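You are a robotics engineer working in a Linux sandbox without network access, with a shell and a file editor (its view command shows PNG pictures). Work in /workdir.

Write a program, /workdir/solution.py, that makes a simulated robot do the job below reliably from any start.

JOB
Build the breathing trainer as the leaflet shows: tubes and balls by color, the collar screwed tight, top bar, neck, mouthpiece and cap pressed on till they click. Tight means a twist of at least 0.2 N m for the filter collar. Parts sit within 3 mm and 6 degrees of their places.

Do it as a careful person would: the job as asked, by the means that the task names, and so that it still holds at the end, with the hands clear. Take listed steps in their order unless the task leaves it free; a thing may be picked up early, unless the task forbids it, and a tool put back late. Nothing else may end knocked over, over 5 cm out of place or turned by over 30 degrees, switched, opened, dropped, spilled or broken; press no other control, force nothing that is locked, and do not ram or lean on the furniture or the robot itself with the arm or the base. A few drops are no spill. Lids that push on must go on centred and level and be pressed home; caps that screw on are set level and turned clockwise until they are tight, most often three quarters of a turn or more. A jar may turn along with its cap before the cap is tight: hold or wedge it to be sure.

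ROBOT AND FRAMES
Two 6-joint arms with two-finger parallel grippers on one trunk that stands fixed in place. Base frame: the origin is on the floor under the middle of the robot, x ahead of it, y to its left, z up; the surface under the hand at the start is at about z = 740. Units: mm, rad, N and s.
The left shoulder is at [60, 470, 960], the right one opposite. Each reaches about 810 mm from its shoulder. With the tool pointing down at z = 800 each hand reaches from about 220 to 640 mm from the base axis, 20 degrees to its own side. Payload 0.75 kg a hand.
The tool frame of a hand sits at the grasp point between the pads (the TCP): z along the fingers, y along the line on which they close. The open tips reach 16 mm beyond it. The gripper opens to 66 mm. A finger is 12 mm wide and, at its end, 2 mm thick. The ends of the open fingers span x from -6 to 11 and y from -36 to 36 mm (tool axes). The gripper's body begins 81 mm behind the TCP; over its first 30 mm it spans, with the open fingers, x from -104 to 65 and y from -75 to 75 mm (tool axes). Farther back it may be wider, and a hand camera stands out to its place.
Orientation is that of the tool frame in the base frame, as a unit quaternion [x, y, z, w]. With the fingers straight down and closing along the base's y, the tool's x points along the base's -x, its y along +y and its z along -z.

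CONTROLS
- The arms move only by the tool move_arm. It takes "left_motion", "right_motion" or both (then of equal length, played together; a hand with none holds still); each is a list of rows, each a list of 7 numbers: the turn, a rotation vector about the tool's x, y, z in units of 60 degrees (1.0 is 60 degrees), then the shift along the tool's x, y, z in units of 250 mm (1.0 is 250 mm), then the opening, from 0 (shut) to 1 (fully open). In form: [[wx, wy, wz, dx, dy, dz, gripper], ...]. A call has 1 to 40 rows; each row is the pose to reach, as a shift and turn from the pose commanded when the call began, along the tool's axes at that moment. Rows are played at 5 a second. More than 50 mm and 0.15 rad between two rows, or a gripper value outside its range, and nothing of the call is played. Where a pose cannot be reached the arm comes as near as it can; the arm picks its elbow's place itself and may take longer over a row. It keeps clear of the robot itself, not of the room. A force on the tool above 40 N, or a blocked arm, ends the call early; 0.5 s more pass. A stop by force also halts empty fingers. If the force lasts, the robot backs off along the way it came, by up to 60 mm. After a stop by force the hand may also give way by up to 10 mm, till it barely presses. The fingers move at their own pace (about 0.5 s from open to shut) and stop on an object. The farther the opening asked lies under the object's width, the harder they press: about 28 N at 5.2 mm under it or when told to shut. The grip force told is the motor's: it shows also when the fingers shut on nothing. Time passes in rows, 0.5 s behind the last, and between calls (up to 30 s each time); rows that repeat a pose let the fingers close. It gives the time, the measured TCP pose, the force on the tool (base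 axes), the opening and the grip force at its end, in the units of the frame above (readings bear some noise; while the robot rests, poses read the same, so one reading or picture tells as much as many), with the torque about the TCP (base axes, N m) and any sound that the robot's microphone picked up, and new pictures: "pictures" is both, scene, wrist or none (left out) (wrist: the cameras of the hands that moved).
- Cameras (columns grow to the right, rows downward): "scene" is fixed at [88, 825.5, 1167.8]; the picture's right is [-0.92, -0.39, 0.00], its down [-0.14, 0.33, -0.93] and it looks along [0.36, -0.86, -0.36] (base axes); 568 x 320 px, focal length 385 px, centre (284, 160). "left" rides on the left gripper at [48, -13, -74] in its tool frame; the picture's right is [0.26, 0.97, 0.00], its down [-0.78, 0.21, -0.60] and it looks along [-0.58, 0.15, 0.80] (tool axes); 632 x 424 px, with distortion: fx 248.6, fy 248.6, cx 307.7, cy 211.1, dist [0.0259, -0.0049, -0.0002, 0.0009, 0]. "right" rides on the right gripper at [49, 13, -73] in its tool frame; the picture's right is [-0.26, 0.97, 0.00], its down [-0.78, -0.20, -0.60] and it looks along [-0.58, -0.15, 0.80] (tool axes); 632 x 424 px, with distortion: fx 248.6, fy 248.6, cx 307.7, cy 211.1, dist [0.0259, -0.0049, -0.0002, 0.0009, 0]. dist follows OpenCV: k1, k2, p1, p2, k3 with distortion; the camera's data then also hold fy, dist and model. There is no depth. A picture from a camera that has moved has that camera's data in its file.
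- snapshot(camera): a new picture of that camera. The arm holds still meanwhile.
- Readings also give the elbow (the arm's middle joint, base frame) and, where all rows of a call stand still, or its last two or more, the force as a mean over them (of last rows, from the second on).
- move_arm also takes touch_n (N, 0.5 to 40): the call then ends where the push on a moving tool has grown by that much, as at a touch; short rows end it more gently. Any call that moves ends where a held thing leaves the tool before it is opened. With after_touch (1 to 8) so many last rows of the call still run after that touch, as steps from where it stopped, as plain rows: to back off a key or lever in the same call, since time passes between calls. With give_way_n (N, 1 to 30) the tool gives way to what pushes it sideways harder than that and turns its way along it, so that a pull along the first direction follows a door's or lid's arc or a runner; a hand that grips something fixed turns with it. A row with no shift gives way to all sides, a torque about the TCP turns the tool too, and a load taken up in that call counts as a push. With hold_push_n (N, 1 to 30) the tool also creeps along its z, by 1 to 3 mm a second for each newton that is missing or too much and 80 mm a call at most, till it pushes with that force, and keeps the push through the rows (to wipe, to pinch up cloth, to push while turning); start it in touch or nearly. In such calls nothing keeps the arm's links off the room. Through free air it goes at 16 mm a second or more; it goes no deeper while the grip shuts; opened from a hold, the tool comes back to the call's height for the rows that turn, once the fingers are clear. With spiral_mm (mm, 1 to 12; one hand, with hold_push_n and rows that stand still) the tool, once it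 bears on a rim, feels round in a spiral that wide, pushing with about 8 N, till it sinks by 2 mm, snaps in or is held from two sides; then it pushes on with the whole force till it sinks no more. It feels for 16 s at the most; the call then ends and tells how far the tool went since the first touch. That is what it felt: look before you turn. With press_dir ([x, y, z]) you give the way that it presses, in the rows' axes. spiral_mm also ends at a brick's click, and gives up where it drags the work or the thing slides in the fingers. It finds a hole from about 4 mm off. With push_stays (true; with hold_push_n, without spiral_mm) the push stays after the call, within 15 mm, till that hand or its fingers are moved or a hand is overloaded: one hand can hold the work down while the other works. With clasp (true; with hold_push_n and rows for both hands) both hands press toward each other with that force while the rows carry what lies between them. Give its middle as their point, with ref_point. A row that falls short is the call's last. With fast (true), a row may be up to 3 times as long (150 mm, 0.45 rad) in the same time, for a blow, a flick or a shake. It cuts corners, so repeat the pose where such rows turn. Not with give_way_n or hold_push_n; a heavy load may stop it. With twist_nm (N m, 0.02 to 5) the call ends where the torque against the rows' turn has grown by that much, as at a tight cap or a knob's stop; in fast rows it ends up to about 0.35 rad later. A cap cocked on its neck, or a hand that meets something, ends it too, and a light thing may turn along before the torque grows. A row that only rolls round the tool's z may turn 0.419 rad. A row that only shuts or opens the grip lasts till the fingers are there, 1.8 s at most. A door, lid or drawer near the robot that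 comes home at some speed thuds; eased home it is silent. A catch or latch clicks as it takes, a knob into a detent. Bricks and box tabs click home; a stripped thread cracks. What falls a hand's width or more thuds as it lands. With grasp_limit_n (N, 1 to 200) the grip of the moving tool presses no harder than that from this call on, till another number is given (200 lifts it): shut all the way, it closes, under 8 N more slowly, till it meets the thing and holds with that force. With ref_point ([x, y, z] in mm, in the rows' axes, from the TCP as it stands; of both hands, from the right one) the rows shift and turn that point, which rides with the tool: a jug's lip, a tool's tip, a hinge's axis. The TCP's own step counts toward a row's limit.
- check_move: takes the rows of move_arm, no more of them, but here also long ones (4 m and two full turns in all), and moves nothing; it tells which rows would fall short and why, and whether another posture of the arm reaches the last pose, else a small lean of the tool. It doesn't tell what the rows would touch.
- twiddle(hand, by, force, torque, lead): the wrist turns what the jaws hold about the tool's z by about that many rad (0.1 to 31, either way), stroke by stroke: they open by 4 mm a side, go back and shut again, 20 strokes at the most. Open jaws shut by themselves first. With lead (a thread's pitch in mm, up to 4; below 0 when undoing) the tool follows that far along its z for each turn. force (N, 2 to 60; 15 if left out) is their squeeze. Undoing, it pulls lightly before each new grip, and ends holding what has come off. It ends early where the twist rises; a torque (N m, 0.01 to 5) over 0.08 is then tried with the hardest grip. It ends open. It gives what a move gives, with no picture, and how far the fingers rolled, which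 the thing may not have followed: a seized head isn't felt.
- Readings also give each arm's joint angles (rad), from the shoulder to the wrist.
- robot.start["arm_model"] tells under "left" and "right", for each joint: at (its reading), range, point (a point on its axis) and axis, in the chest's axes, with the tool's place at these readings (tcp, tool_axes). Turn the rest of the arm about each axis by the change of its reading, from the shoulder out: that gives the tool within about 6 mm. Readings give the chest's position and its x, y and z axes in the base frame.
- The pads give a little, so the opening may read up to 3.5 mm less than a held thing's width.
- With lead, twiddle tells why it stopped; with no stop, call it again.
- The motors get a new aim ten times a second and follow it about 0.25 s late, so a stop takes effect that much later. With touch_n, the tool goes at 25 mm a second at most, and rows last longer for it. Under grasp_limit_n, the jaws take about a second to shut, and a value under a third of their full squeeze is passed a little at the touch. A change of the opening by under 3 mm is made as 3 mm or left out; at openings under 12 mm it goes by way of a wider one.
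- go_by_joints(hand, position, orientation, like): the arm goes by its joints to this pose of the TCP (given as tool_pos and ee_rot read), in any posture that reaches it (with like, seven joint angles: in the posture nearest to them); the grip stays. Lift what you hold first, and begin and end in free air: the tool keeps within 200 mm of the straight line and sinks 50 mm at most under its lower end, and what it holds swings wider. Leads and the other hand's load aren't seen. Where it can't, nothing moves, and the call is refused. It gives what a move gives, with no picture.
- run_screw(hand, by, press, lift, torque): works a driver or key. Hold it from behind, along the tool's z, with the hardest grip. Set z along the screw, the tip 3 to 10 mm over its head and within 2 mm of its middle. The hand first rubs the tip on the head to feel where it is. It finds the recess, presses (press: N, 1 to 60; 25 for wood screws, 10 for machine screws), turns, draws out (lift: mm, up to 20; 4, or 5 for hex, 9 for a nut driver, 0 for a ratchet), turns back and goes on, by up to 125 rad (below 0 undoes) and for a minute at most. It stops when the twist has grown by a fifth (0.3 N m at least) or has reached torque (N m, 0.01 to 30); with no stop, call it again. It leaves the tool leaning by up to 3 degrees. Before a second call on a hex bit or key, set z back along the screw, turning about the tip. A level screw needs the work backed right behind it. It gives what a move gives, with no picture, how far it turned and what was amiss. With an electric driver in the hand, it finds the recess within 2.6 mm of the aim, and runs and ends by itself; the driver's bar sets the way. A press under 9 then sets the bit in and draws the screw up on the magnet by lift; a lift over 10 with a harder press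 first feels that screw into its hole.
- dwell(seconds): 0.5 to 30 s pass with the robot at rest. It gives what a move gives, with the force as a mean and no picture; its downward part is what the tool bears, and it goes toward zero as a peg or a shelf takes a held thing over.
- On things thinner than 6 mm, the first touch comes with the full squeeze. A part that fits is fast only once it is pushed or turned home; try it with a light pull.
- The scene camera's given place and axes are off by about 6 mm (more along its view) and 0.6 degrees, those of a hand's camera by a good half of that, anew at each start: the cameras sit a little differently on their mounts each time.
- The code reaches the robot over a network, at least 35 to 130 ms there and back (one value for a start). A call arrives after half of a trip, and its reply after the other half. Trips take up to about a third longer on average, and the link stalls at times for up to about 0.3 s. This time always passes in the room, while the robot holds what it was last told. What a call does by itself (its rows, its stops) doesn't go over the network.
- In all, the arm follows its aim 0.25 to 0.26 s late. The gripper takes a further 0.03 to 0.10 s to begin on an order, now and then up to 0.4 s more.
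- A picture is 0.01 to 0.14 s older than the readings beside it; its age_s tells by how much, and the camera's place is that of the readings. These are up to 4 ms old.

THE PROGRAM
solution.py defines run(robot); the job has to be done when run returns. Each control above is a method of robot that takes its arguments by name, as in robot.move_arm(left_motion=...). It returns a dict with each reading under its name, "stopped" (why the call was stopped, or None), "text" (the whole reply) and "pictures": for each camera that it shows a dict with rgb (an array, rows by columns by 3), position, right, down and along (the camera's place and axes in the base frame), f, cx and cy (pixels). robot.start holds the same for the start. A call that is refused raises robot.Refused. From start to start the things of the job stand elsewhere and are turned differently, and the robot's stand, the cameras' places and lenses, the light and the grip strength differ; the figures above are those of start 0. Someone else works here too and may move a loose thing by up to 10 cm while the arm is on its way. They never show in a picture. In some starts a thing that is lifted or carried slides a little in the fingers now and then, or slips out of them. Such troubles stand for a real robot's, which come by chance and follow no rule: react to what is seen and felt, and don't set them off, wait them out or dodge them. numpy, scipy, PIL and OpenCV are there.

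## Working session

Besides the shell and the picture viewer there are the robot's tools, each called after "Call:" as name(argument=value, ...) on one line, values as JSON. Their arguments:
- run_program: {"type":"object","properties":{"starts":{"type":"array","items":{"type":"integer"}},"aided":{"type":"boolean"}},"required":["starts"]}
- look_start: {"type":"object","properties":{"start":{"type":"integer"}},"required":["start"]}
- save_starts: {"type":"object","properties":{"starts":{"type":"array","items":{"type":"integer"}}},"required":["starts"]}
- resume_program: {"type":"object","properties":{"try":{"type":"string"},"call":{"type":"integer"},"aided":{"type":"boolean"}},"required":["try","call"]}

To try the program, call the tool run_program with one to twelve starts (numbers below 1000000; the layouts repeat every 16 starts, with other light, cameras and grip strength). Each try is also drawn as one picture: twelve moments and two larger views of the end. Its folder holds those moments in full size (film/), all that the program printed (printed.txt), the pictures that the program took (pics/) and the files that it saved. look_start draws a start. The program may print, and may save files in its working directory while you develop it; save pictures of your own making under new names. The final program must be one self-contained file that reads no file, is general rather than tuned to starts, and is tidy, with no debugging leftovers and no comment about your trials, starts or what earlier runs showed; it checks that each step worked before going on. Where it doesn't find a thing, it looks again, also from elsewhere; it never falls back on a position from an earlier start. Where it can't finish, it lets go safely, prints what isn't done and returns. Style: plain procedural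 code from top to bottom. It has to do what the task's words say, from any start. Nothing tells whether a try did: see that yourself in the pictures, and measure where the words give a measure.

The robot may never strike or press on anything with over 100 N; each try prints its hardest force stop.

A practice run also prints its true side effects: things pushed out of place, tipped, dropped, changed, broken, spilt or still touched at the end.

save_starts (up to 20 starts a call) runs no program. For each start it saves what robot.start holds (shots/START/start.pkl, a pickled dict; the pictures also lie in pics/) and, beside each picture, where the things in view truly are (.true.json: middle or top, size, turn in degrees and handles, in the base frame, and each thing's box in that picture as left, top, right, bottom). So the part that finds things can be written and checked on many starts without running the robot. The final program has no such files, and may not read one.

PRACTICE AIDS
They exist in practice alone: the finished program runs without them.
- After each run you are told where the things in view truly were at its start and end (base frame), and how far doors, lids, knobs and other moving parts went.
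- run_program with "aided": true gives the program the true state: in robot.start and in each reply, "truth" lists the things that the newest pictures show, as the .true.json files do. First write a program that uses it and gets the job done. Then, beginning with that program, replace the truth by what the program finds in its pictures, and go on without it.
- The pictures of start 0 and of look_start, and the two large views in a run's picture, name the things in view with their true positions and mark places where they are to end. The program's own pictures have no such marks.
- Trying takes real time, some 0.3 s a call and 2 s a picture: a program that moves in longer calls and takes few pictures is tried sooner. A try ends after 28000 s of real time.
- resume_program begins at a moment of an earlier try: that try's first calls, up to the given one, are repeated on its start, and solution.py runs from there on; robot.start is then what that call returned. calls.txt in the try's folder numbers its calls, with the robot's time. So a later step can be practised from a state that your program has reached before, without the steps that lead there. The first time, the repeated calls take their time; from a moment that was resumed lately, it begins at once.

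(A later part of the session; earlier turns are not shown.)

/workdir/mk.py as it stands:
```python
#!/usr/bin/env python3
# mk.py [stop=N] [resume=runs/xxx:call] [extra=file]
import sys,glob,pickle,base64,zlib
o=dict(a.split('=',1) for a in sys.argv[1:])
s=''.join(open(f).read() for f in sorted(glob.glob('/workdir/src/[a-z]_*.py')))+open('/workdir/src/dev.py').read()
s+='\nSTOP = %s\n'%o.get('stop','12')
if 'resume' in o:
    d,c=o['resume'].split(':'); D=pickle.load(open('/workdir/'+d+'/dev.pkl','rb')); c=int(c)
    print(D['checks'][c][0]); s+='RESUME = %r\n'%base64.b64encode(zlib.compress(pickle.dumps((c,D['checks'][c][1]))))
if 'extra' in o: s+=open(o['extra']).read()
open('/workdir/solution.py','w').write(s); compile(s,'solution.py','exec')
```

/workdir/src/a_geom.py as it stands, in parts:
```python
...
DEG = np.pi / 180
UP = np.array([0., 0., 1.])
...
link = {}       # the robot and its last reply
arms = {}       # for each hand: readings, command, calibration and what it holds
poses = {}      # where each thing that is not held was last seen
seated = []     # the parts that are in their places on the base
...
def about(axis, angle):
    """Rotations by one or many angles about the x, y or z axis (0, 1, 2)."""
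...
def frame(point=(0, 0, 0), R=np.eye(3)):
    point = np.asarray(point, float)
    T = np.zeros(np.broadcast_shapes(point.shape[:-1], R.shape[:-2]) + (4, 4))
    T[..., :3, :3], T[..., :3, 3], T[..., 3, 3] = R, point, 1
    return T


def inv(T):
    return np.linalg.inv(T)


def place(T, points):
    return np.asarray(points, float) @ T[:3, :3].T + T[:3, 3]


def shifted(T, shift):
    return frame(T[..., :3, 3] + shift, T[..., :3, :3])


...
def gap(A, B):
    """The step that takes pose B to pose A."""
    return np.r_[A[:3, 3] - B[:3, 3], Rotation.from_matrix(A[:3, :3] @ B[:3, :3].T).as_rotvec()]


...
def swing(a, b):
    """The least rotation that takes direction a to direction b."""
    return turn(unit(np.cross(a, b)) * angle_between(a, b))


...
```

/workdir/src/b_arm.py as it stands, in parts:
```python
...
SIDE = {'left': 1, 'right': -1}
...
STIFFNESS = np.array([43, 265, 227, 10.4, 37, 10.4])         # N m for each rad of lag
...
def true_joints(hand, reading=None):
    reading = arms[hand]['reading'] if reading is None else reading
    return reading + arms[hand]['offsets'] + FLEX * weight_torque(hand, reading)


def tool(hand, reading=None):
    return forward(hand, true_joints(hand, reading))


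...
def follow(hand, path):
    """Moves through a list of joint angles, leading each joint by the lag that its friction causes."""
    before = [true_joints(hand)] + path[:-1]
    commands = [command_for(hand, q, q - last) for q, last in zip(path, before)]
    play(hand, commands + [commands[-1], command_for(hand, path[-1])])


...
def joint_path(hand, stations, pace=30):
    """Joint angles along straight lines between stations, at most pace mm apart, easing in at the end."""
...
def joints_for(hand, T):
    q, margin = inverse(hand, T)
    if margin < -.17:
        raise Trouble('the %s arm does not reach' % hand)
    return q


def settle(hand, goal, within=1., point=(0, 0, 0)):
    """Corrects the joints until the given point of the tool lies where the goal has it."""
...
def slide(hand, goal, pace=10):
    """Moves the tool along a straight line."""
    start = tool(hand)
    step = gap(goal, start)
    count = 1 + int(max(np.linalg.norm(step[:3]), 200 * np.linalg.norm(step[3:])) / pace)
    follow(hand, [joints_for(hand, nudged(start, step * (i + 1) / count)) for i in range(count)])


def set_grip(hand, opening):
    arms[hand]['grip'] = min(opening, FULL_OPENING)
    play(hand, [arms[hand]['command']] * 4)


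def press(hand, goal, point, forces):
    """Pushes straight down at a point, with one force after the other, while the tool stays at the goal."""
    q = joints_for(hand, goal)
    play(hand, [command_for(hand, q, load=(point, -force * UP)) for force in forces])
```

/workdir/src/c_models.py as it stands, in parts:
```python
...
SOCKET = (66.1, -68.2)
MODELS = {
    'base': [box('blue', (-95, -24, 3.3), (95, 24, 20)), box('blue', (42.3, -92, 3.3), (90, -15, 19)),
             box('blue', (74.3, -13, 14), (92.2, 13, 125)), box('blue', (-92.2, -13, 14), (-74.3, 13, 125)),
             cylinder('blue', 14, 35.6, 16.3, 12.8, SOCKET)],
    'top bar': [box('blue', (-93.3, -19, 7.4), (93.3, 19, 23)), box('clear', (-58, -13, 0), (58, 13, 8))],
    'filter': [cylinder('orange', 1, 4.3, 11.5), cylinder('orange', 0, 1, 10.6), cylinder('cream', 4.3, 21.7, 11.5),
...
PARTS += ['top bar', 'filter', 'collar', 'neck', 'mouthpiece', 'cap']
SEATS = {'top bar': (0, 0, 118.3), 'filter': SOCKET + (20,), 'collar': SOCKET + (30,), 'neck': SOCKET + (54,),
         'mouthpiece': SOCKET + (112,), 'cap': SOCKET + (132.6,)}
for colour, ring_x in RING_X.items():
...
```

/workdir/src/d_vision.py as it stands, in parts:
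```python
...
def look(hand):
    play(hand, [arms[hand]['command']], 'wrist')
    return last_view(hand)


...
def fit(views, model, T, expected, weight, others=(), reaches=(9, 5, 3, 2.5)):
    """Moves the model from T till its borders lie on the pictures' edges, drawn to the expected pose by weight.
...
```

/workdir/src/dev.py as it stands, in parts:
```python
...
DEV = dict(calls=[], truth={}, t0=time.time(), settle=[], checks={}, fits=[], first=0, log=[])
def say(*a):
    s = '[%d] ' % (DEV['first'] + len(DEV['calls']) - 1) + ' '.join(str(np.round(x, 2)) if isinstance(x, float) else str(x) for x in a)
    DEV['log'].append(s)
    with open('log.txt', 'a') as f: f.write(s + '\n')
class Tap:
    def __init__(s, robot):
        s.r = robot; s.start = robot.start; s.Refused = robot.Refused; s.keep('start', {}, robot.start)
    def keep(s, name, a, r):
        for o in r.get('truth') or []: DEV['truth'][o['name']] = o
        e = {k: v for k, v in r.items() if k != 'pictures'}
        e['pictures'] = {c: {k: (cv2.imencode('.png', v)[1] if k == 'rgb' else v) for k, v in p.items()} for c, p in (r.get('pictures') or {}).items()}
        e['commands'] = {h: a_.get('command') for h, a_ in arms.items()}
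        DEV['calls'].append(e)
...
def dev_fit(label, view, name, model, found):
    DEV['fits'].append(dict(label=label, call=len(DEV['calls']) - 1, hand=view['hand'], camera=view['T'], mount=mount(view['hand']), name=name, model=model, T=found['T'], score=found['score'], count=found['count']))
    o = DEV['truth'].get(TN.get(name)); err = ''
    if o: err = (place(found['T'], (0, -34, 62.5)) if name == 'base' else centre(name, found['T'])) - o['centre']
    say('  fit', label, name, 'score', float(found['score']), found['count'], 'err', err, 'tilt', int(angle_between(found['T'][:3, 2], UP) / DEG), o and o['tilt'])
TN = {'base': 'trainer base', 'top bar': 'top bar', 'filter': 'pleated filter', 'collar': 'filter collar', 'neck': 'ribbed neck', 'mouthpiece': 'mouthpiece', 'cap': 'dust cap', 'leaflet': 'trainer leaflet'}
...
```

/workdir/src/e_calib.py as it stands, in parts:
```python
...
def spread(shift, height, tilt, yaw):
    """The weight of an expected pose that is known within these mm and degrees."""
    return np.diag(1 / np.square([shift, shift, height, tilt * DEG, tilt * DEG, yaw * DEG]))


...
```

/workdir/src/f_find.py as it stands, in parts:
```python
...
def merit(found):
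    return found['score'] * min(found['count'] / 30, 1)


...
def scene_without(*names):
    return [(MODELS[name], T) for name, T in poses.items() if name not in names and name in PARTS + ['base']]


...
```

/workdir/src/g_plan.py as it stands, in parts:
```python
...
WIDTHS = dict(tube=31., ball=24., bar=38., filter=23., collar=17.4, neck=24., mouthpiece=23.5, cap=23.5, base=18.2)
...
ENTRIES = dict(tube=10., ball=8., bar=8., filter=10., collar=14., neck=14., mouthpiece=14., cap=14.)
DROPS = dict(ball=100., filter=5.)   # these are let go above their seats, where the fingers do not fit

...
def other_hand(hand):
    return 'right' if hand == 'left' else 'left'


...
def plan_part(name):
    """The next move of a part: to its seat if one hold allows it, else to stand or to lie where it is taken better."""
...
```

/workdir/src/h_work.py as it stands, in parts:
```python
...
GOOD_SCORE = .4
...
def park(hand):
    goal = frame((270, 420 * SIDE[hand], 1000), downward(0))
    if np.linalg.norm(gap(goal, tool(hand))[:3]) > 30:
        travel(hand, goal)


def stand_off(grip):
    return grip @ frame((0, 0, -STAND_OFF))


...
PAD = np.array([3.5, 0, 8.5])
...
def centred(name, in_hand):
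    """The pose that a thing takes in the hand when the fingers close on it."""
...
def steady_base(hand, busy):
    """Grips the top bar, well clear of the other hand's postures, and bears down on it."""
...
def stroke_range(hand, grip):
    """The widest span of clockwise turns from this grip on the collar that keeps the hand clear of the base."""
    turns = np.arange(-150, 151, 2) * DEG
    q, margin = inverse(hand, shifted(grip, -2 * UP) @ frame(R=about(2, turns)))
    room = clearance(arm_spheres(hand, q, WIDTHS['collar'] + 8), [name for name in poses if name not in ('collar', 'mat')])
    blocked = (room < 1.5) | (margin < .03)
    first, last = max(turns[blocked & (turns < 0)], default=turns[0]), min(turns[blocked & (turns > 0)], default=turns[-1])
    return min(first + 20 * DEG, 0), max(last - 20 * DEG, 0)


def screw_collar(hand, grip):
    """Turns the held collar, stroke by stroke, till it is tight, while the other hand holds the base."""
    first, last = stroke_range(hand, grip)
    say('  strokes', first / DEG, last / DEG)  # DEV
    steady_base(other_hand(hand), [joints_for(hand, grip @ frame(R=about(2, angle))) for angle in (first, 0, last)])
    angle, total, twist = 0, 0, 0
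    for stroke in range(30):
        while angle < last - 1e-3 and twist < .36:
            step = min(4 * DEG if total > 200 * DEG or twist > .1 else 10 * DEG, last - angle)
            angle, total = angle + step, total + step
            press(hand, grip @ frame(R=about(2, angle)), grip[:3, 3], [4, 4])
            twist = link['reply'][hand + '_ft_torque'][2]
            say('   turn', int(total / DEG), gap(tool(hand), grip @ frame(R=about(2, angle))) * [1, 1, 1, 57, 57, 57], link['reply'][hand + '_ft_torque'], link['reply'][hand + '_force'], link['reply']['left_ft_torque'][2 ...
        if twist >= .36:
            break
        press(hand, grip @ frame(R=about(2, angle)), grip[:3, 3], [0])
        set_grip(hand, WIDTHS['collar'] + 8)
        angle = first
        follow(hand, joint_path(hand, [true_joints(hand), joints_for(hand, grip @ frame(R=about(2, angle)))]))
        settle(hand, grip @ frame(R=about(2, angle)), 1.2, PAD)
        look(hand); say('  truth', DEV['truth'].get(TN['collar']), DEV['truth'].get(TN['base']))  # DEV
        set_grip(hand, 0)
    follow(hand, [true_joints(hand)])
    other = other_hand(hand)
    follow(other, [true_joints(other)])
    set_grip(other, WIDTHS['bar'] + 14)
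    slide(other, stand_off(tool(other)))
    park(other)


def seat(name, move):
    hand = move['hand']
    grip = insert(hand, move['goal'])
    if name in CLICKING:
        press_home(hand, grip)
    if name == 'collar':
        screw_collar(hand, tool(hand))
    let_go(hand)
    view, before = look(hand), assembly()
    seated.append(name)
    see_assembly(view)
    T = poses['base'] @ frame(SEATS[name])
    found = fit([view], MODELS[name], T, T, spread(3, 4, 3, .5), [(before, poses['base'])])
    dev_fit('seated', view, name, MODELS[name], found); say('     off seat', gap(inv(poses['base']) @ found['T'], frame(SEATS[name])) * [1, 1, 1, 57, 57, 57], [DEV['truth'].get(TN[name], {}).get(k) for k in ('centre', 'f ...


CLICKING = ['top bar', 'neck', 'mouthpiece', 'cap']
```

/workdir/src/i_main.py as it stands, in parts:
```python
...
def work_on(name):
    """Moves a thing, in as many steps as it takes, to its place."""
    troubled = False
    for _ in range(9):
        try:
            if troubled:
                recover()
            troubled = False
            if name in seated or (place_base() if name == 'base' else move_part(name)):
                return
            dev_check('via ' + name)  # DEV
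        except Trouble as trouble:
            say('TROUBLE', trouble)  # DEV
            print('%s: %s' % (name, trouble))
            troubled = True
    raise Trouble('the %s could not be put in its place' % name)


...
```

```bash
cd /workdir && sed -n '/MOVE collar/,$p' runs/014_start13/log.txt | cut -c1-230 | head -90
```

```text
[268] MOVE collar right 2.33 False [ 384.9 -247.5  746. ]
[270]   fit inspect collar score 0.71 66 err [ 3.   5.4 -2. ] tilt 0 0
[273]   fit at grip collar score 0.97 67 err [3.5 5.8 1.3] tilt 0 0
[273]      moved [0.4 0.5 3.3 0.2 0.1 0. ]
[274]   grip 16.5 32.5
[277]   fit held collar score 0.98 59 err [4.7 3.1 0.3] tilt 0 1
[277]      slid [-0.2  0.1 -0.4  0.1 -0.5  0. ] 16.5
[281] CHECK via collar real 884 sim 561.9
[281] MOVE collar right 0.37 True [382.3 -34.8 774.5]
[283]   fit inspect collar score 0.81 81 err [4.8 3.3 1.3] tilt 0 0
[286]   fit at grip collar score 0.94 80 err [4.3 2.9 0.4] tilt 0 0
[286]      moved [-0.5 -0.4 -1.   0.   0.2 -0. ]
[287]   grip 16.2 32.6
[290]   fit held collar score 0.84 73 err [2.5 2.8 0.2] tilt 0 1
[290]      slid [ 0.2  0.2 -0.4 -0.1  0.1 -0. ] 16.2
[290]   fit assembly base score 0.67 130 err [ 2.5  2.6 -1.2] tilt 0 0
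[292]   fit held collar score 0.85 72 err [ 1.8  2.4 -0.6] tilt 0 1
[292]      slid [ 0.   0.1 -0.3 -0.1 -0.3 -0. ] 16.2
[292]   fit assembly base score 0.63 165 err [ 2.3  2.5 -1.7] tilt 0 0
[297]   lowered [-1.4 -0.1  5.1] [-3.9, -4.6, 6.9]
[298]   tried [-0.4 -0.2  5.3] [0.1, 0.1, 5.9]
[298]   strokes -130.0 130.0
[298]   steady [1.9 0.  0.2 inf inf inf inf 0.2 0.4 inf inf inf] [-18.    6.2  42.7  40.3   5.7 -25.6  -7.1   3.4  30.6  23.3  -8.5 -27.5]
[304]    turn 10 [ 0.1  0.2 -0.6  0.1 -0.1  0.4] [-0.02, -0.04, 0.03] [2.2, 3.3, 3.0] 0.01 lag [0.0, -0.94, 0.17, -0.03, 0.22, 0.37]
[305]    turn 20 [-0.2 -0.3 -1.1  0.  -0.   0.5] [-0.02, 0.01, 0.03] [3.2, 3.4, 2.4] 0.01 lag [0.0, -0.94, 0.06, -0.03, 0.22, 0.52]
[306]    turn 29 [-0.2 -0.3 -1.1  0.  -0.   0.4] [-0.04, 0.02, 0.07] [3.4, 4.3, 3.7] 0.01 lag [0.0, -0.94, 0.06, -0.03, 0.22, 0.38]
[307]    turn 40 [-0.9  0.6 -1.1  0.1 -0.1  0.3] [-0.1, 0.07, 0.1] [2.9, 4.7, 2.6] -0.03 lag [-0.11, -0.94, 0.06, -0.03, 0.33, 0.18]
[308]    turn 50 [-0.9  0.6 -1.1  0.1 -0.1  0.3] [0.14, -0.03, 0.04] [2.2, 2.3, 1.5] -0.02 lag [-0.11, -0.94, 0.06, -0.03, 0.33, 0.21]
[309]    turn 59 [-1.2  0.2 -1.7  0.  -0.   0.6] [0.0, 0.09, 0.07] [2.6, 4.1, 1.7] 0.01 lag [-0.11, -0.94, -0.05, -0.03, 0.33, 0.53]
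[310]    turn 70 [-1.1  0.3 -1.7  0.  -0.   0.7] [0.0, 0.02, 0.06] [1.0, 1.9, 0.8] 0.04 lag [-0.11, -0.94, -0.05, -0.03, 0.39, 0.61]
[311]    turn 80 [-1.1  0.3 -1.7  0.  -0.   0.5] [0.26, -0.13, 0.0] [-0.9, -2.2, -0.9] -0.01 lag [-0.11, -0.94, -0.05, -0.03, 0.39, 0.42]
[312]    turn 90 [-1.2  0.2 -1.7  0.  -0.   0.7] [0.19, -0.09, 0.03] [1.6, 0.7, 1.0] 0.03 lag [-0.11, -0.94, -0.05, -0.03, 0.33, 0.62]
[313]    turn 100 [-1.2  0.2 -1.7  0.  -0.   0.4] [0.26, -0.19, 0.05] [-1.0, 0.0, 0.2] 0.03 lag [-0.11, -0.94, -0.05, -0.03, 0.33, 0.31]
[314]    turn 110 [-1.1  0.3 -1.7  0.  -0.   0.6] [0.16, -0.14, 0.05] [2.0, 1.6, 0.4] 0.0 lag [-0.11, -0.94, -0.05, -0.03, 0.39, 0.51]
[315]    turn 119 [-1.1  0.3 -1.7  0.  -0.   0.5] [0.18, -0.15, 0.03] [-1.2, 0.4, -1.5] 0.0 lag [-0.11, -0.94, -0.05, -0.03, 0.39, 0.42]
[316]    turn 129 [-1.1  0.3 -1.7  0.  -0.   0.4] [0.31, -0.29, 0.0] [-1.0, -1.4, -0.9] 0.02 lag [-0.11, -0.94, -0.05, -0.03, 0.39, 0.28]
[324]   truth {'name': 'filter collar', 'centre': [379.0, -38.0, 796.0], 'size': [43.0, 42.0, 38.0], 'yaw': 1.0, 'tilt': 0, 'foot_top_z': [777.0, 815.0]} {'name': 'trainer base', 'centre': [376.0, 36.0, 808.0], 'size': [190.0, 116
[326]    turn 139 [ 0.1  0.8 -0.5  0.2 -0.   0.3] [0.19, -0.1, 0.02] [-1.0, -0.7, 2.1] -0.02 lag [0.0, -0.99, 0.29, -0.15, 0.22, 0.32]
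[327]    turn 149 [ 0.1  0.8 -0.5  0.2 -0.   0.3] [0.17, -0.03, 0.06] [2.9, 3.7, 3.1] -0.05 lag [0.0, -0.99, 0.29, -0.15, 0.22, 0.29]
[328]    turn 159 [ 0.2  0.2 -0.5  0.1 -0.   0.6] [0.37, -0.16, 0.05] [-1.5, -1.9, 1.5] -0.05 lag [0.0, -0.99, 0.29, -0.03, 0.1, 0.61]
[329]    turn 169 [-0.1 -0.1 -0.5 -0.   0.   0.5] [0.41, -0.23, 0.02] [-3.2, -4.5, 0.3] -0.02 lag [0.0, -0.99, 0.29, -0.03, -0.01, 0.47]
[330]    turn 179 [-0.4 -0.5 -1.6 -0.2  0.1  0.8] [0.31, -0.22, 0.05] [-1.6, -2.9, 1.5] -0.04 lag [0.0, -1.11, 0.29, -0.03, -0.07, 0.79]
[331]    turn 189 [-0.4 -0.5 -1.6 -0.2  0.1  0.7] [0.1, -0.19, 0.11] [2.1, 1.7, 2.3] -0.01 lag [0.0, -1.11, 0.29, -0.03, -0.07, 0.7]
[332]    turn 193 [-1.  -0.8 -2.2 -0.2  0.3  0.7] [0.15, -0.23, 0.06] [0.3, -1.1, 1.7] -0.03 lag [0.0, -1.11, 0.17, -0.15, -0.07, 0.69]
[333]    turn 203 [-0.9 -0.6 -1.6 -0.2  0.3  0.7] [0.19, -0.32, 0.06] [-4.5, -5.1, 0.8] -0.04 lag [0.0, -1.11, 0.29, -0.15, -0.19, 0.72]
[334]    turn 207 [-1.3 -1.1 -2.2 -0.3  0.4  0.6] [0.09, -0.26, 0.05] [-2.0, -1.0, 2.6] -0.02 lag [0.0, -1.11, 0.17, -0.15, -0.19, 0.6]
[335]    turn 211 [-0.9 -0.6 -1.6 -0.2  0.3  0.5] [0.31, -0.4, 0.02] [-4.6, -6.5, 1.7] -0.02 lag [0.0, -1.11, 0.29, -0.15, -0.19, 0.59]
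[336]    turn 215 [-1.2 -0.9 -1.6 -0.3  0.4  0.9] [0.15, -0.33, 0.06] [-3.3, -4.1, 1.2] -0.01 lag [0.0, -1.11, 0.29, -0.15, -0.3, 0.92]
[337]    turn 219 [-1.  -1.3 -2.2 -0.4  0.3  0.5] [-0.08, 0.02, 0.05] [0.4, 0.7, 5.0] 0.01 lag [0.0, -1.11, 0.17, -0.03, -0.19, 0.51]
[338]    turn 223 [-1.2 -1.6 -2.2 -0.5  0.3  0.4] [0.17, -0.32, 0.05] [-3.6, -3.9, 1.8] 0.0 lag [0.0, -1.11, 0.17, -0.03, -0.3, 0.38]
[339]    turn 227 [-1.2 -1.6 -2.2 -0.4  0.3  0.6] [0.12, -0.26, 0.06] [-3.5, -4.1, 3.0] 0.05 lag [0.0, -1.11, 0.17, -0.03, -0.3, 0.6]
[340]    turn 231 [-1.2 -0.9 -1.6 -0.3  0.4  0.7] [0.09, -0.3, 0.05] [-3.6, -4.0, 1.9] -0.01 lag [0.0, -1.11, 0.29, -0.15, -0.3, 0.71]
[341]    turn 235 [-1.2 -0.9 -1.6 -0.3  0.4  0.7] [0.11, -0.32, 0.04] [-4.2, -4.7, 1.2] -0.01 lag [0.0, -1.11, 0.29, -0.15, -0.3, 0.69]
[342]    turn 239 [-2.1 -1.  -2.2 -0.5  0.3  0.6] [-0.14, 0.17, 0.04] [0.3, 0.7, 6.1] 0.01 lag [-0.11, -1.11, 0.17, -0.03, -0.3, 0.51]
[343]    turn 243 [-2.  -0.3 -1.6 -0.3  0.4  0.5] [0.13, -0.24, 0.01] [-3.9, -4.0, 0.7] 0.04 lag [-0.11, -1.11, 0.29, -0.15, -0.3, 0.39]
[344]    turn 247 [-2.1 -1.  -2.2 -0.5  0.3  0.4] [-0.11, 0.2, 0.07] [0.4, 1.6, 3.4] 0.06 lag [-0.11, -1.11, 0.17, -0.03, -0.3, 0.32]
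[345]    turn 251 [-2.4 -0.7 -2.2 -0.4  0.4  0.6] [0.06, -0.16, 0.06] [-3.4, -3.7, 2.0] 0.06 lag [-0.11, -1.11, 0.17, -0.15, -0.3, 0.48]
[346]    turn 255 [-2.1 -1.  -2.2 -0.5  0.3  0.5] [-0.11, 0.24, 0.02] [1.2, 0.6, 4.4] 0.06 lag [-0.11, -1.11, 0.17, -0.03, -0.3, 0.41]
[347]    turn 259 [-2.4 -0.7 -2.2 -0.4  0.4  0.6] [-0.1, -0.04, 0.05] [0.3, 0.1, 3.6] 0.04 lag [-0.11, -1.11, 0.17, -0.15, -0.3, 0.52]
[348]    turn 263 [-2.4 -0.7 -2.2 -0.4  0.4  0.7] [-0.05, -0.13, 0.08] [-0.2, -0.9, 2.7] 0.06 lag [-0.11, -1.11, 0.17, -0.15, -0.3, 0.62]
[349]    turn 267 [-2.6 -0.1 -2.2 -0.3  0.4  0.7] [-0.12, 0.19, 0.06] [3.1, 2.5, 4.0] 0.08 lag [-0.17, -1.11, 0.17, -0.15, -0.19, 0.61]
[350]    turn 271 [-2.4 -0.2 -2.2 -0.2  0.4  0.6] [-0.1, -0.1, 0.06] [-0.8, -0.8, 3.2] 0.06 lag [-0.11, -1.11, 0.17, -0.26, -0.19, 0.6]
[351]    turn 276 [-2.9  0.1 -2.2 -0.2  0.4  0.8] [-0.13, 0.2, 0.06] [2.0, 3.7, 3.9] 0.06 lag [-0.17, -1.11, 0.17, -0.26, -0.19, 0.7]
[352]    turn 280 [-3.  -0.  -2.7 -0.2  0.4  0.5] [-0.12, 0.2, 0.02] [2.1, 3.5, 4.6] 0.05 lag [-0.17, -1.11, 0.06, -0.26, -0.07, 0.4]
[353]    turn 284 [-3.  -0.  -2.7 -0.2  0.4  0.9] [-0.06, -0.08, 0.08] [-2.0, -0.7, 2.1] 0.06 lag [-0.17, -1.11, 0.06, -0.26, -0.07, 0.8]
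[354]    turn 288 [-3.  -0.  -2.7 -0.2  0.4  0.5] [-0.14, 0.2, 0.05] [2.2, 3.9, 4.0] 0.06 lag [-0.17, -1.11, 0.06, -0.26, -0.07, 0.38]
[355]    turn 292 [-3.3  0.2 -2.7 -0.2  0.5  0.9] [0.03, -0.13, 0.02] [-3.6, -4.6, 1.7] 0.08 lag [-0.17, -1.11, 0.06, -0.37, -0.07, 0.89]
[356]    turn 296 [-2.9  0.1 -2.8 -0.2  0.4  0.6] [-0.09, 0.22, 0.04] [-0.1, 1.2, 2.7] 0.08 lag [-0.17, -1.11, 0.06, -0.26, -0.01, 0.48]
[357]    turn 300 [-3.3  0.2 -2.7 -0.2  0.5  0.6] [0.22, -0.21, 0.07] [-5.3, -6.6, 0.2] -0.01 lag [-0.17, -1.11, 0.06, -0.37, -0.07, 0.52]
[358]    turn 304 [-3.5  0.5 -2.8 -0.3  0.3  0.8] [0.23, -0.04, 0.02] [-3.6, -2.8, 0.5] 0.02 lag [-0.29, -1.11, 0.06, -0.15, -0.01, 0.51]
[359]    turn 308 [-3.2  0.3 -2.7 -0.1  0.5  0.8] [-0.23, 0.02, 0.1] [0.4, 2.7, 2.6] 0.07 lag [-0.17, -1.11, 0.06, -0.37, -0.01, 0.79]
[360]    turn 312 [-3.5  0.5 -2.8 -0.3  0.3  0.6] [0.12, 0.1, 0.03] [-2.2, -1.4, -0.5] 0.06 lag [-0.29, -1.11, 0.06, -0.15, -0.01, 0.38]
[361]    turn 316 [-3.4  1.2 -2.2 -0.1  0.3  0.8] [0.25, -0.2, 0.05] [-5.7, -5.2, 0.4] 0.01 lag [-0.29, -1.11, 0.17, -0.26, -0.01, 0.59]
[362]    turn 320 [-2.8  0.8 -2.2 -0.   0.4  0.8] [-0.19, 0.05, 0.07] [1.4, 2.6, 2.5] 0.03 lag [-0.17, -1.11, 0.17, -0.37, -0.01, 0.7]
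[363]    turn 324 [-3.4  1.2 -2.2 -0.1  0.3  0.5] [0.26, 0.06, -0.01] [-2.2, -2.9, 0.3] 0.02 lag [-0.29, -1.11, 0.17, -0.26, -0.01, 0.29]
[364]    turn 328 [-3.9  1.2 -3.3 -0.1  0.5  1.1] [0.12, -0.14, 0.05] [-1.2, 0.8, -0.4] -0.02 lag [-0.29, -1.22, 0.17, -0.37, -0.01, 0.91]
[365]    turn 332 [-3.5  1.8 -2.2  0.1  0.4  0.7] [0.11, 0.14, 0.03] [1.7, 2.7, 0.2] 0.0 lag [-0.29, -1.11, 0.17, -0.37, 0.1, 0.49]
[366]    turn 336 [-3.6  1.6 -3.3 -0.   0.4  0.8] [0.26, -0.18, 0.09] [-2.1, -2.1, -0.1] 0.02 lag [-0.29, -1.22, 0.17, -0.37, 0.1, 0.6]
[367]    turn 340 [-3.7  1.8 -2.7  0.   0.5  0.7] [0.3, -0.23, 0.06] [-6.0, -5.0, 0.4] -0.1 lag [-0.29, -1.22, 0.29, -0.43, -0.01, 0.59]
[368]    turn 344 [-3.5  1.7 -2.7 -0.   0.4  0.6] [0.3, 0.06, 0.02] [-4.2, -4.0, -0.5] -0.04 lag [-0.29, -1.22, 0.29, -0.37, -0.01, 0.41]
[369]    turn 348 [-3.5  1.7 -2.7 -0.   0.4  0.8] [0.3, -0.2, 0.04] [-4.5, -4.8, 0.8] -0.03 lag [-0.29, -1.22, 0.29, -0.37, -0.01, 0.68]
[370]    turn 352 [-4.1  2.1 -2.7 -0.1  0.3  0.7] [0.19, 0.1, 0.0] [-0.6, -0.1, -0.9] 0.0 lag [-0.4, -1.22, 0.29, -0.26, -0.01, 0.38]
[371]    turn 356 [-3.5  1.7 -2.7 -0.   0.4  0.9] [0.34, -0.27, 0.04] [-4.8, -4.2, 0.1] -0.11 lag [-0.29, -1.22, 0.29, -0.37, -0.01, 0.77]
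[372]    turn 360 [-4.1  2.1 -2.7 -0.1  0.3  0.7] [0.2, 0.04, -0.01] [-1.5, 0.6, 0.7] 0.0 lag [-0.4, -1.22, 0.29, -0.26, -0.01, 0.42]
[373]    turn 364 [-4.4  2.4 -3.5 -0.1  0.5  0.9] [0.31, -0.29, 0.07] [-4.5, -5.0, 0.3] -0.08 lag [-0.4, -1.34, 0.35, -0.37, -0.01, 0.58]
[374]    turn 368 [-4.5  2.2 -3.5 -0.1  0.5  1.1] [0.29, -0.27, 0.1] [-4.8, -5.0, -0.2] -0.08 lag [-0.4, -1.34, 0.35, -0.37, -0.07, 0.8]
[375]    turn 372 [-4.1  2.1 -3.5 -0.1  0.4  0.8] [0.0, -0.07, 0.09] [0.9, 2.1, 0.3] -0.06 lag [-0.4, -1.34, 0.35, -0.26, -0.01, 0.5]
[376]    turn 376 [-4.5  2.2 -3.5 -0.1  0.5  1. ] [0.3, -0.31, 0.05] [-5.2, -4.3, 0.3] -0.11 lag [-0.4, -1.34, 0.35, -0.37, -0.07, 0.72]
[377]    turn 380 [-4.1  2.1 -3.5 -0.1  0.4  0.9] [-0.11, -0.13, 0.08] [1.0, 2.5, 0.0] -0.03 lag [-0.4, -1.34, 0.35, -0.26, -0.01, 0.6]
[378]    turn 384 [-4.4  2.4 -3.5 -0.1  0.5  1.2] [0.29, -0.32, 0.08] [-5.0, -4.0, -0.3] -0.09 lag [-0.4, -1.34, 0.35, -0.37, -0.01, 0.87]
```

```bash
cd /workdir && sed -n '/MOVE collar/,$p' runs/014_start13/log.txt | tail -n +91 | grep -v "^.[0-9]*.    turn" | cut -c1-260 | head -20;  sed -n '/MOVE collar/,$p' runs/014_start13/log.txt | tail -n +91 | grep "^.[0-9]*.    turn" | awk '{print $1,$3,$(NF)}' | tr '\n' ' '; sed -n '/MOVE collar/,$p' runs/014_start13/log.txt | grep "^.[0-9]*.    turn" | tail -8 | cut -c1-200
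```

```text
[387]   truth {'name': 'filter collar', 'centre': [378.0, -38.0, 794.0], 'size': [43.0, 42.0, 38.0], 'yaw': 103.0, 'tilt': 0, 'foot_top_z': [775.0, 813.0]} {'name': 'trainer base', 'centre': [375.0, 36.0, 808.0], 'size': [190.0, 116.0, 125.0], 'yaw': -61.0, 't
[459]   truth {'name': 'filter collar', 'centre': [376.0, -38.0, 792.0], 'size': [43.0, 42.0, 38.0], 'yaw': -155.0, 'tilt': 0, 'foot_top_z': [772.0, 811.0]} {'name': 'trainer base', 'centre': [375.0, 36.0, 808.0], 'size': [190.0, 116.0, 125.0], 'yaw': -61.0, '
[530]   truth {'name': 'filter collar', 'centre': [376.0, -39.0, 789.0], 'size': [43.0, 42.0, 38.0], 'yaw': -52.0, 'tilt': 0, 'foot_top_z': [770.0, 809.0]} {'name': 'trainer base', 'centre': [374.0, 35.0, 808.0], 'size': [190.0, 116.0, 125.0], 'yaw': -62.0, 't
[535]    ! stopped in row 2 (right hand): the held thing left the tool; the commanded pose is now the measured one ['stopped in row 2 (right hand): the held thing left the tool; the commanded pose is now the measured one']
[535] TROUBLE the right arm was stopped: stopped in row 2 (right hand): the held thing left the tool; the commanded pose is now the measured one
[577] TROUBLE the collar is not in sight
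[608] TROUBLE the collar is not in sight
[640] TROUBLE the collar is not in sight
[672] TROUBLE the collar is not in sight
[704] TROUBLE the collar is not in sight
[736] TROUBLE the collar is not in sight
[768] TROUBLE the collar is not in sight
[768] Traceback (most recent call last):
  File "solution.py", line 1739, in run
    work_on(name)
    ~~~~~~~^^^^^^
  File "solution.py", line 1724, in work_on
    raise Trouble('the %s could not be put in its place' % name)
<run_path>.Trouble: the collar could not be put in its place

[379] 388 0.17] [380] 390 0.68] [389] 394 0.68] [390] 398 0.78] [391] 402 0.37] [392] 406 0.71] [393] 410 0.7] [394] 414 0.97] [395] 418 0.79] [396] 422 0.89] [397] 426 0.88] [398] 430 0.99] [399] 434 0.97] [400] 438 0.68] [401] 442 1.13] [402] 446 1.0] [403] 450 0.82] [404] 454 0.52] [405] 458 0.62] [406] 462 0.67] [407] 466 0.6] [408] 470 0.71] [409] 474 0.7] [410] 478 0.91] [411] 481 0.62] [412] 485 0.61] [413] 489 0.83] [414] 493 0.7] [415] 497 0.92] [416] 501 0.62] [417] 505 0.73] [418] 509 0.77] [419] 513 0.82] [420] 517 0.69] [421] 521 0.8] [422] 525 0.67] [423] 529 0.78] [424] 533 0.42] [425] 537 0.81] [426] 541 0.8] [427] 545 0.68] [428] 549 0.61] [429] 553 0.71] [430] 557 0.7] [431] 561 0.58] [432] 565 0.51] [433] 569 0.73] [434] 573 0.49] [435] 577 0.7] [436] 581 0.69] [437] 585 0.8] [438] 589 0.61] [439] 593 0.49] [440] 597 0.48] [441] 601 0.98] [442] 605 0.4] [443] 609 0.39] [444] 613 0.78] [445] 617 0.6] [446] 621 1.1] [447] 625 0.8] [448] 629 0.79] [449] 633 0.61] [450] 637 0.77] [451] 641 0.88] [452] 645 0.81] [453] 649 0.91] [461] 653 0.62] [462] 657 0.61] [463] 661 0.49] [464] 665 0.48] [465] 669 0.81] [466] 673 0.51] [467] 677 0.67] [468] 681 0.61] [469] 685 0.82] [470] 689 0.81] [471] 693 0.8] [472] 697 0.51] [473] 701 0.72] [474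] 705 0.71] [475] 709 0.7] [476] 713 0.69] [477] 717 0.68] [478] 721 0.79] [479] 725 0.6] [480] 729 0.82] [481] 733 0.52] [482] 737 0.69] [483] 741 0.39] [484] 745 0.61] [485] 749 0.83] [486] 753 0.81] [487] 757 0.52] [488] 761 0.79] [489] 765 0.61] [490] 769 0.77] [491] 773 0.42] [492] 777 0.81] [493] 781 0.68] [494] 785 0.39] [495] 789 0.89] [496] 793 0.88] [497] 797 0.52] [498] 801 0.4] [499] 805 0.62] [500] 809 0.49] [501] 813 0.83] [502] 817 0.7] [503] 821 0.69] [504] 825 0.68] [505] 829 0.73] [506] 833 0.77] [507] 837 0.99] [508] 841 0.58] [509] 845 0.8] [510] 849 0.9] [511] 853 0.49] [512] 857 0.71] [513] 861 0.93] [514] 865 0.8] [515] 869 0.79] [516] 873 0.72] [517] 877 0.6] [518] 881 0.47] [519] 885 0.69] [520] 889 0.51] [521] 893 0.38] [522] 897 0.77] [523] 901 0.59] [524] 905 0.41] [525] 909 1.08] [532] 913 0.68] [533] 917 0.9] [534] 921 1.18] [521]    turn 893 [-7.   4.6 -2.8  0.1  0.2  1.1] [0.18, 0.0, 0.04] [-0.6, 2.9, -0.4] -0.11 lag [-0.8, -1.11, 0.06, -0.26, 0.33, 0.38]
[522]    turn 897 [-7.2  5.  -2.2  0.2  0.3  1.4] [0.22, -0.23, 0.09] [-4.3, -2.2, 0.1] -0.09 lag [-0.8, -1.11, 0.17, -0.37, 0.22, 0.77]
[523]    turn 901 [-8.   5.7 -3.3  0.1  0.3  1.4] [0.16, -0.03, 0.04] [-2.5, 0.9, -0.5] -0.08 lag [-0.92, -1.22, 0.17, -0.37, 0.33, 0.59]
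[524]    turn 905 [-8.   5.7 -3.3  0.1  0.3  1.2] [0.15, 0.02, 0.01] [-2.6, 0.4, -0.1] -0.08 lag [-0.92, -1.22, 0.17, -0.37, 0.33, 0.41]
[525]    turn 909 [-8.   5.7 -3.3  0.2  0.3  1.9] [0.2, -0.21, 0.09] [-3.0, -0.3, -1.1] -0.08 lag [-0.92, -1.22, 0.17, -0.37, 0.33, 1.08]
[532]    turn 913 [-1.2  0.1 -0.9  0.  -0.   0.8] [-0.22, 0.2, 0.03] [4.6, 6.3, 5.1] -0.03 lag [-0.11, -0.82, -0.11, -0.03, 0.33, 0.68]
[533]    turn 917 [-0.9  0.3 -0.6  0.1 -0.1  1. ] [0.21, -0.11, 0.1] [-2.1, -3.1, 0.5] -0.03 lag [-0.11, -0.82, -0.05, 0.03, 0.33, 0.9]
[534]    turn 921 [-0.6  0.  -0.6  0.  -0.2  1.3] [0.14, -0.07, 0.14] [0.5, -0.8, -0.5] -0.01 lag [-0.11, -0.82, -0.05, 0.14, 0.33, 1.18]
```

```bash
cd /workdir && python - <<'E'
s=open('src/h_work.py').read()
a=s.index("def screw_collar"); b=s.index("def seat(")
s=s[:a]+'''def twist(hand):
    """The torque of the wrist, from how far it lags behind its command."""
    return -SIDE[hand] * (arms[hand]['command'] - arms[hand]['reading'])[5] * STIFFNESS[5]


def turn_collar(hand, sweep):
    """One clockwise stroke that follows the thread; tells whether the collar got tight."""
    grip, twists = tool(hand), []
    collar = grip @ arms[hand]['in_hand']
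    for angle in np.linspace(0, sweep, 2 + int(sweep / (12 * DEG)))[1:]:
        goal = frame(collar[:3, 3] - angle / (2 * np.pi) * THREAD_PITCH * UP, about(2, -angle) @ collar[:3, :3]) @ inv(arms[hand]['in_hand'])
        press(hand, goal, collar[:3, 3], [3])
        twists.append(twist(hand))
        say('   turn', int(angle / DEG), gap(tool(hand), goal) * [1, 1, 1, 57, 57, 57], link['reply'][hand + '_ft_torque'][2], link['reply']['left_ft_torque'][2], arms[hand]['opening'], 'twist', float(twists[-1]))  # DEV
        if sum(t > .27 for t in twists) > 3:
            return True
    return False


def see_collar(hand):
    """Finds the collar on the socket."""
    view = look(hand)
    found = fit([view], MODELS['collar'], poses['collar'], poses['collar'], spread(2, 2, .5, .5), scene_without('collar'))
    dev_fit('collar', view, 'collar', MODELS['collar'], found); say('  truth', DEV['truth'].get(TN['collar']), DEV['truth'].get(TN['base']))  # DEV
    if merit(found) > GOOD_SCORE:
        poses['collar'] = shifted(poses['collar'], found['T'][:3, 3] - poses['collar'][:3, 3])


def screw_collar(hand):
    """Turns the held collar, stroke by stroke, till it is tight, while the other hand holds the base."""
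    arm, start = arms[hand], tool(hand)
    first, last = stroke_range(hand, shifted(start, -DROPS['collar'] * UP))
    say('  strokes', first / DEG, last / DEG)  # DEV
    steady_base(other_hand(hand), [joints_for(hand, start @ frame(R=about(2, angle))) for angle in (first, 0, last)])
    back = frame(R=swing(start[:3, 2], -UP) @ start[:3, :3] @ about(2, first))
    for stroke in range(7):
        if turn_collar(hand, last - first * (stroke > 0)):
            break
        follow(hand, [true_joints(hand)])
        poses['collar'] = frame(place(tool(hand), arm['in_hand'][:3, 3]))
        set_grip(hand, WIDTHS['collar'] + 8)
        follow(hand, joint_path(hand, [true_joints(hand), joints_for(hand, shifted(back, poses['collar'][:3, 3] + 41.5 * UP))]))
        see_collar(hand)
        settle(hand, shifted(back, poses['collar'][:3, 3] + 41.5 * UP), .8, PAD)
        set_grip(hand, 0)
        arm['in_hand'] = centred('collar', inv(tool(hand)) @ poses.pop('collar'))
        say('  regrip', arm['in_hand'][:3, 3], arm['opening'])  # DEV
    follow(hand, [true_joints(hand)])
    other = other_hand(hand)
    follow(other, [true_joints(other)])
    set_grip(other, WIDTHS['bar'] + 14)
    slide(other, stand_off(tool(other)))
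    park(other)


'''+s[b:]
s=s.replace("screw_collar(hand, tool(hand))","screw_collar(hand)").replace("CLICKING = [","THREAD_PITCH = 3.1\nCLICKING = [")
s=s.replace("shifted(grip, -2 * UP) @ frame(R=about(2, turns))","grip @ frame(R=about(2, turns))").replace("return min(first + 20 * DEG, 0), max(last - 20 * DEG, 0)","return min(first + 15 * DEG, 0), max(last - 15 * DEG, 0)")
open('src/h_work.py','w').write(s)
s=open('src/g_plan.py').read()
s=s.replace("DROPS = dict(ball=100., filter=5.)","DROPS = dict(ball=100., filter=5., collar=9.)")
open('src/g_plan.py','w').write(s)
s=open('src/c_models.py').read()
s=s.replace("SOCKET + (30,), 'neck': SOCKET + (54,)","SOCKET + (23.5,), 'neck': SOCKET + (47.5,)").replace("SOCKET + (112,), 'cap': SOCKET + (132.6,)","SOCKET + (105.5,), 'cap': SOCKET + (126.1,)")
open('src/c_models.py','w').write(s)
s=open('src/i_main.py').read()
s=s.replace("for _ in range(9):","for _ in range(9):").replace("            troubled = True\n","            troubled = True\n            if DEV.get('strict'): raise  # DEV\n")
open('src/i_main.py','w').write(s)
E
echo "DEV['strict']=1" > strict.txt; ./mk.py resume=runs/014_start13:281 extra=strict.txt; cat > /tmp/t.py <<'E'
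exec(open('off.py').read())
D=load('runs/014_start13'); st=D['checks'][281][1]
arms.update(st['arms']); poses.update(st['poses']); seated.extend(st['seated'])
mv=plan_part('collar'); g=mv['leave']; print(np.array(stroke_range('right',shifted(g,-9*UP)))/DEG, np.array(stroke_range('right',g))/DEG)
E
python /tmp/t.py
```

```text
via collar
[-93. 115.] [-103.  129.]
```

Call:
resume_program(try="runs/014_start13", call=281, aided=true)

```text
start 13: the program crashed; ended at 562 s after 0 calls; force stops 0; side effects: none; picture: runs/015_start13/film.png
truly, at the start (base frame, mm): trainer base middle [381.0, -13.0, 807.0], turned -116.0 degrees; red banded tube middle [545.0, 240.0, 798.0], turned -90.0 degrees; red float ball middle [465.0, 185.0, 760.0], turned -90.0 degrees; yellow banded tube middle [545.0, 185.0, 798.0], turned -90.0 degrees; yellow float ball middle [457.0, 410.0, 752.0], turned -142.0 degrees; green banded tube middle [545.0, 295.0, 798.0], turned -90.0 degrees; green float ball middle [501.0, 243.0, 758.0], turned -25.0 degrees; pleated filter middle [481.0, -314.0, 753.0], turned -25.0 degrees; top bar middle [363.0, 243.0, 757.0], turned -122.0 degrees; filter collar middle [592.0, -148.0, 765.0], turned -52.0 degrees; ribbed neck middle [470.0, -253.0, 758.0], turned -72.0 degrees; mouthpiece middle [440.0, -150.0, 763.0], turned -90.0 degrees; dust cap middle [385.0, -205.0, 755.0], turned -90.0 degrees; trainer board middle [470.0, 30.0, 745.0], turned -90.0 degrees
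truly, at the end (base frame, mm): trainer base middle [377.0, 36.0, 808.0], turned -60.0 degrees; red banded tube middle [385.0, 90.0, 818.0], turned -75.0 degrees; red float ball middle [384.0, 91.0, 778.0], turned -104.0 degrees; yellow banded tube middle [407.0, 51.0, 818.0], turned 178.0 degrees; yellow float ball middle [406.0, 52.0, 778.0], turned 99.0 degrees; green banded tube middle [429.0, 14.0, 818.0], turned -115.0 degrees; green float ball middle [429.0, 14.0, 778.0], turned -49.0 degrees; pleated filter middle [380.0, -38.0, 779.0], turned -37.0 degrees; top bar middle [408.0, 50.0, 875.0], turned -60.0 degrees; filter collar middle [382.0, -250.0, 765.0], turned 98.0 degrees; ribbed neck middle [470.0, -253.0, 758.0], turned -72.0 degrees; mouthpiece middle [440.0, -150.0, 763.0], turned -90.0 degrees; dust cap middle [385.0, -205.0, 755.0], turned -90.0 degrees; trainer board middle [470.0, 30.0, 745.0], turned -90.0 degrees
Traceback (most recent call last):
  File "solution.py", line 1755, in run
    start_arms(Tap(robot))
    ~~~~~~~~~~^^^^^^^^^^^^
  File "solution.py", line 186, in start_arms
    picture = robot.start['pictures'][hand]
              ~~~~~~~~~~~~~~~~~~~~~~~^^^^^^
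KeyError: 'left'
```

```bash
cd /workdir && python - <<'E'
s=open('src/dev.py').read()
s=s.replace("s.keep('start', {}, robot.start)\n","s.keep('start', {}, robot.start)\n        if 'RESUME' in globals(): s.start = dict(robot.start, pictures={h: dict(right=(1, 0, 0), down=(0, 1, 0), along=(0, 0, 1), position=(0, 0, 0)) for h in SIDE})\n")
open('src/dev.py','w').write(s)
E
./mk.py resume=runs/014_start13:281 extra=strict.txt
```

```text
via collar
```

Call:
resume_program(try="runs/014_start13", call=281, aided=true)

```text
start 13: the program ran to its end; ended at 831 s after 168 calls; force stops 0; side effects: none; picture: runs/016_start13/film.png
truly, at the start (base frame, mm): trainer base middle [381.0, -13.0, 807.0], turned -116.0 degrees; red banded tube middle [545.0, 240.0, 798.0], turned -90.0 degrees; red float ball middle [465.0, 185.0, 760.0], turned -90.0 degrees; yellow banded tube middle [545.0, 185.0, 798.0], turned -90.0 degrees; yellow float ball middle [457.0, 410.0, 752.0], turned -142.0 degrees; green banded tube middle [545.0, 295.0, 798.0], turned -90.0 degrees; green float ball middle [501.0, 243.0, 758.0], turned -25.0 degrees; pleated filter middle [481.0, -314.0, 753.0], turned -25.0 degrees; top bar middle [363.0, 243.0, 757.0], turned -122.0 degrees; filter collar middle [592.0, -148.0, 765.0], turned -52.0 degrees; ribbed neck middle [470.0, -253.0, 758.0], turned -72.0 degrees; mouthpiece middle [440.0, -150.0, 763.0], turned -90.0 degrees; dust cap middle [385.0, -205.0, 755.0], turned -90.0 degrees; trainer board middle [470.0, 30.0, 745.0], turned -90.0 degrees
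truly, at the end (base frame, mm): trainer base middle [375.0, 35.0, 808.0], turned -62.0 degrees; red banded tube middle [384.0, 89.0, 818.0], turned -76.0 degrees; red float ball middle [383.0, 88.0, 778.0], turned -105.0 degrees; yellow banded tube middle [405.0, 50.0, 818.0], turned 176.0 degrees; yellow float ball middle [405.0, 50.0, 778.0], turned 98.0 degrees; green banded tube middle [426.0, 12.0, 818.0], turned -117.0 degrees; green float ball middle [425.0, 12.0, 778.0], turned -52.0 degrees; top bar middle [405.0, 51.0, 876.0], turned -61.0 degrees; filter collar middle [377.0, -40.0, 789.0], turned -76.0 degrees; ribbed neck middle [441.0, -248.0, 758.0], turned -121.0 degrees; mouthpiece middle [440.0, -150.0, 763.0], turned -90.0 degrees; dust cap middle [385.0, -205.0, 755.0], turned -90.0 degrees; trainer board middle [470.0, 30.0, 745.0], turned -90.0 degrees
neck: the neck was not in its place
                                                    ~~~~~~~~~^^^^^^
  File "solution.py", line 1727, in move_part
    move = pick(name, lambda: plan_part(name))
  File "solution.py", line 1452, in pick
    inspect(hand, name)
    ~~~~~~~^^^^^^^^^^^^
  File "solution.py", line 1380, in inspect
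    raise Trouble('the %s was not in its place' % name)
<run_path>.Trouble: the neck was not in its place
```

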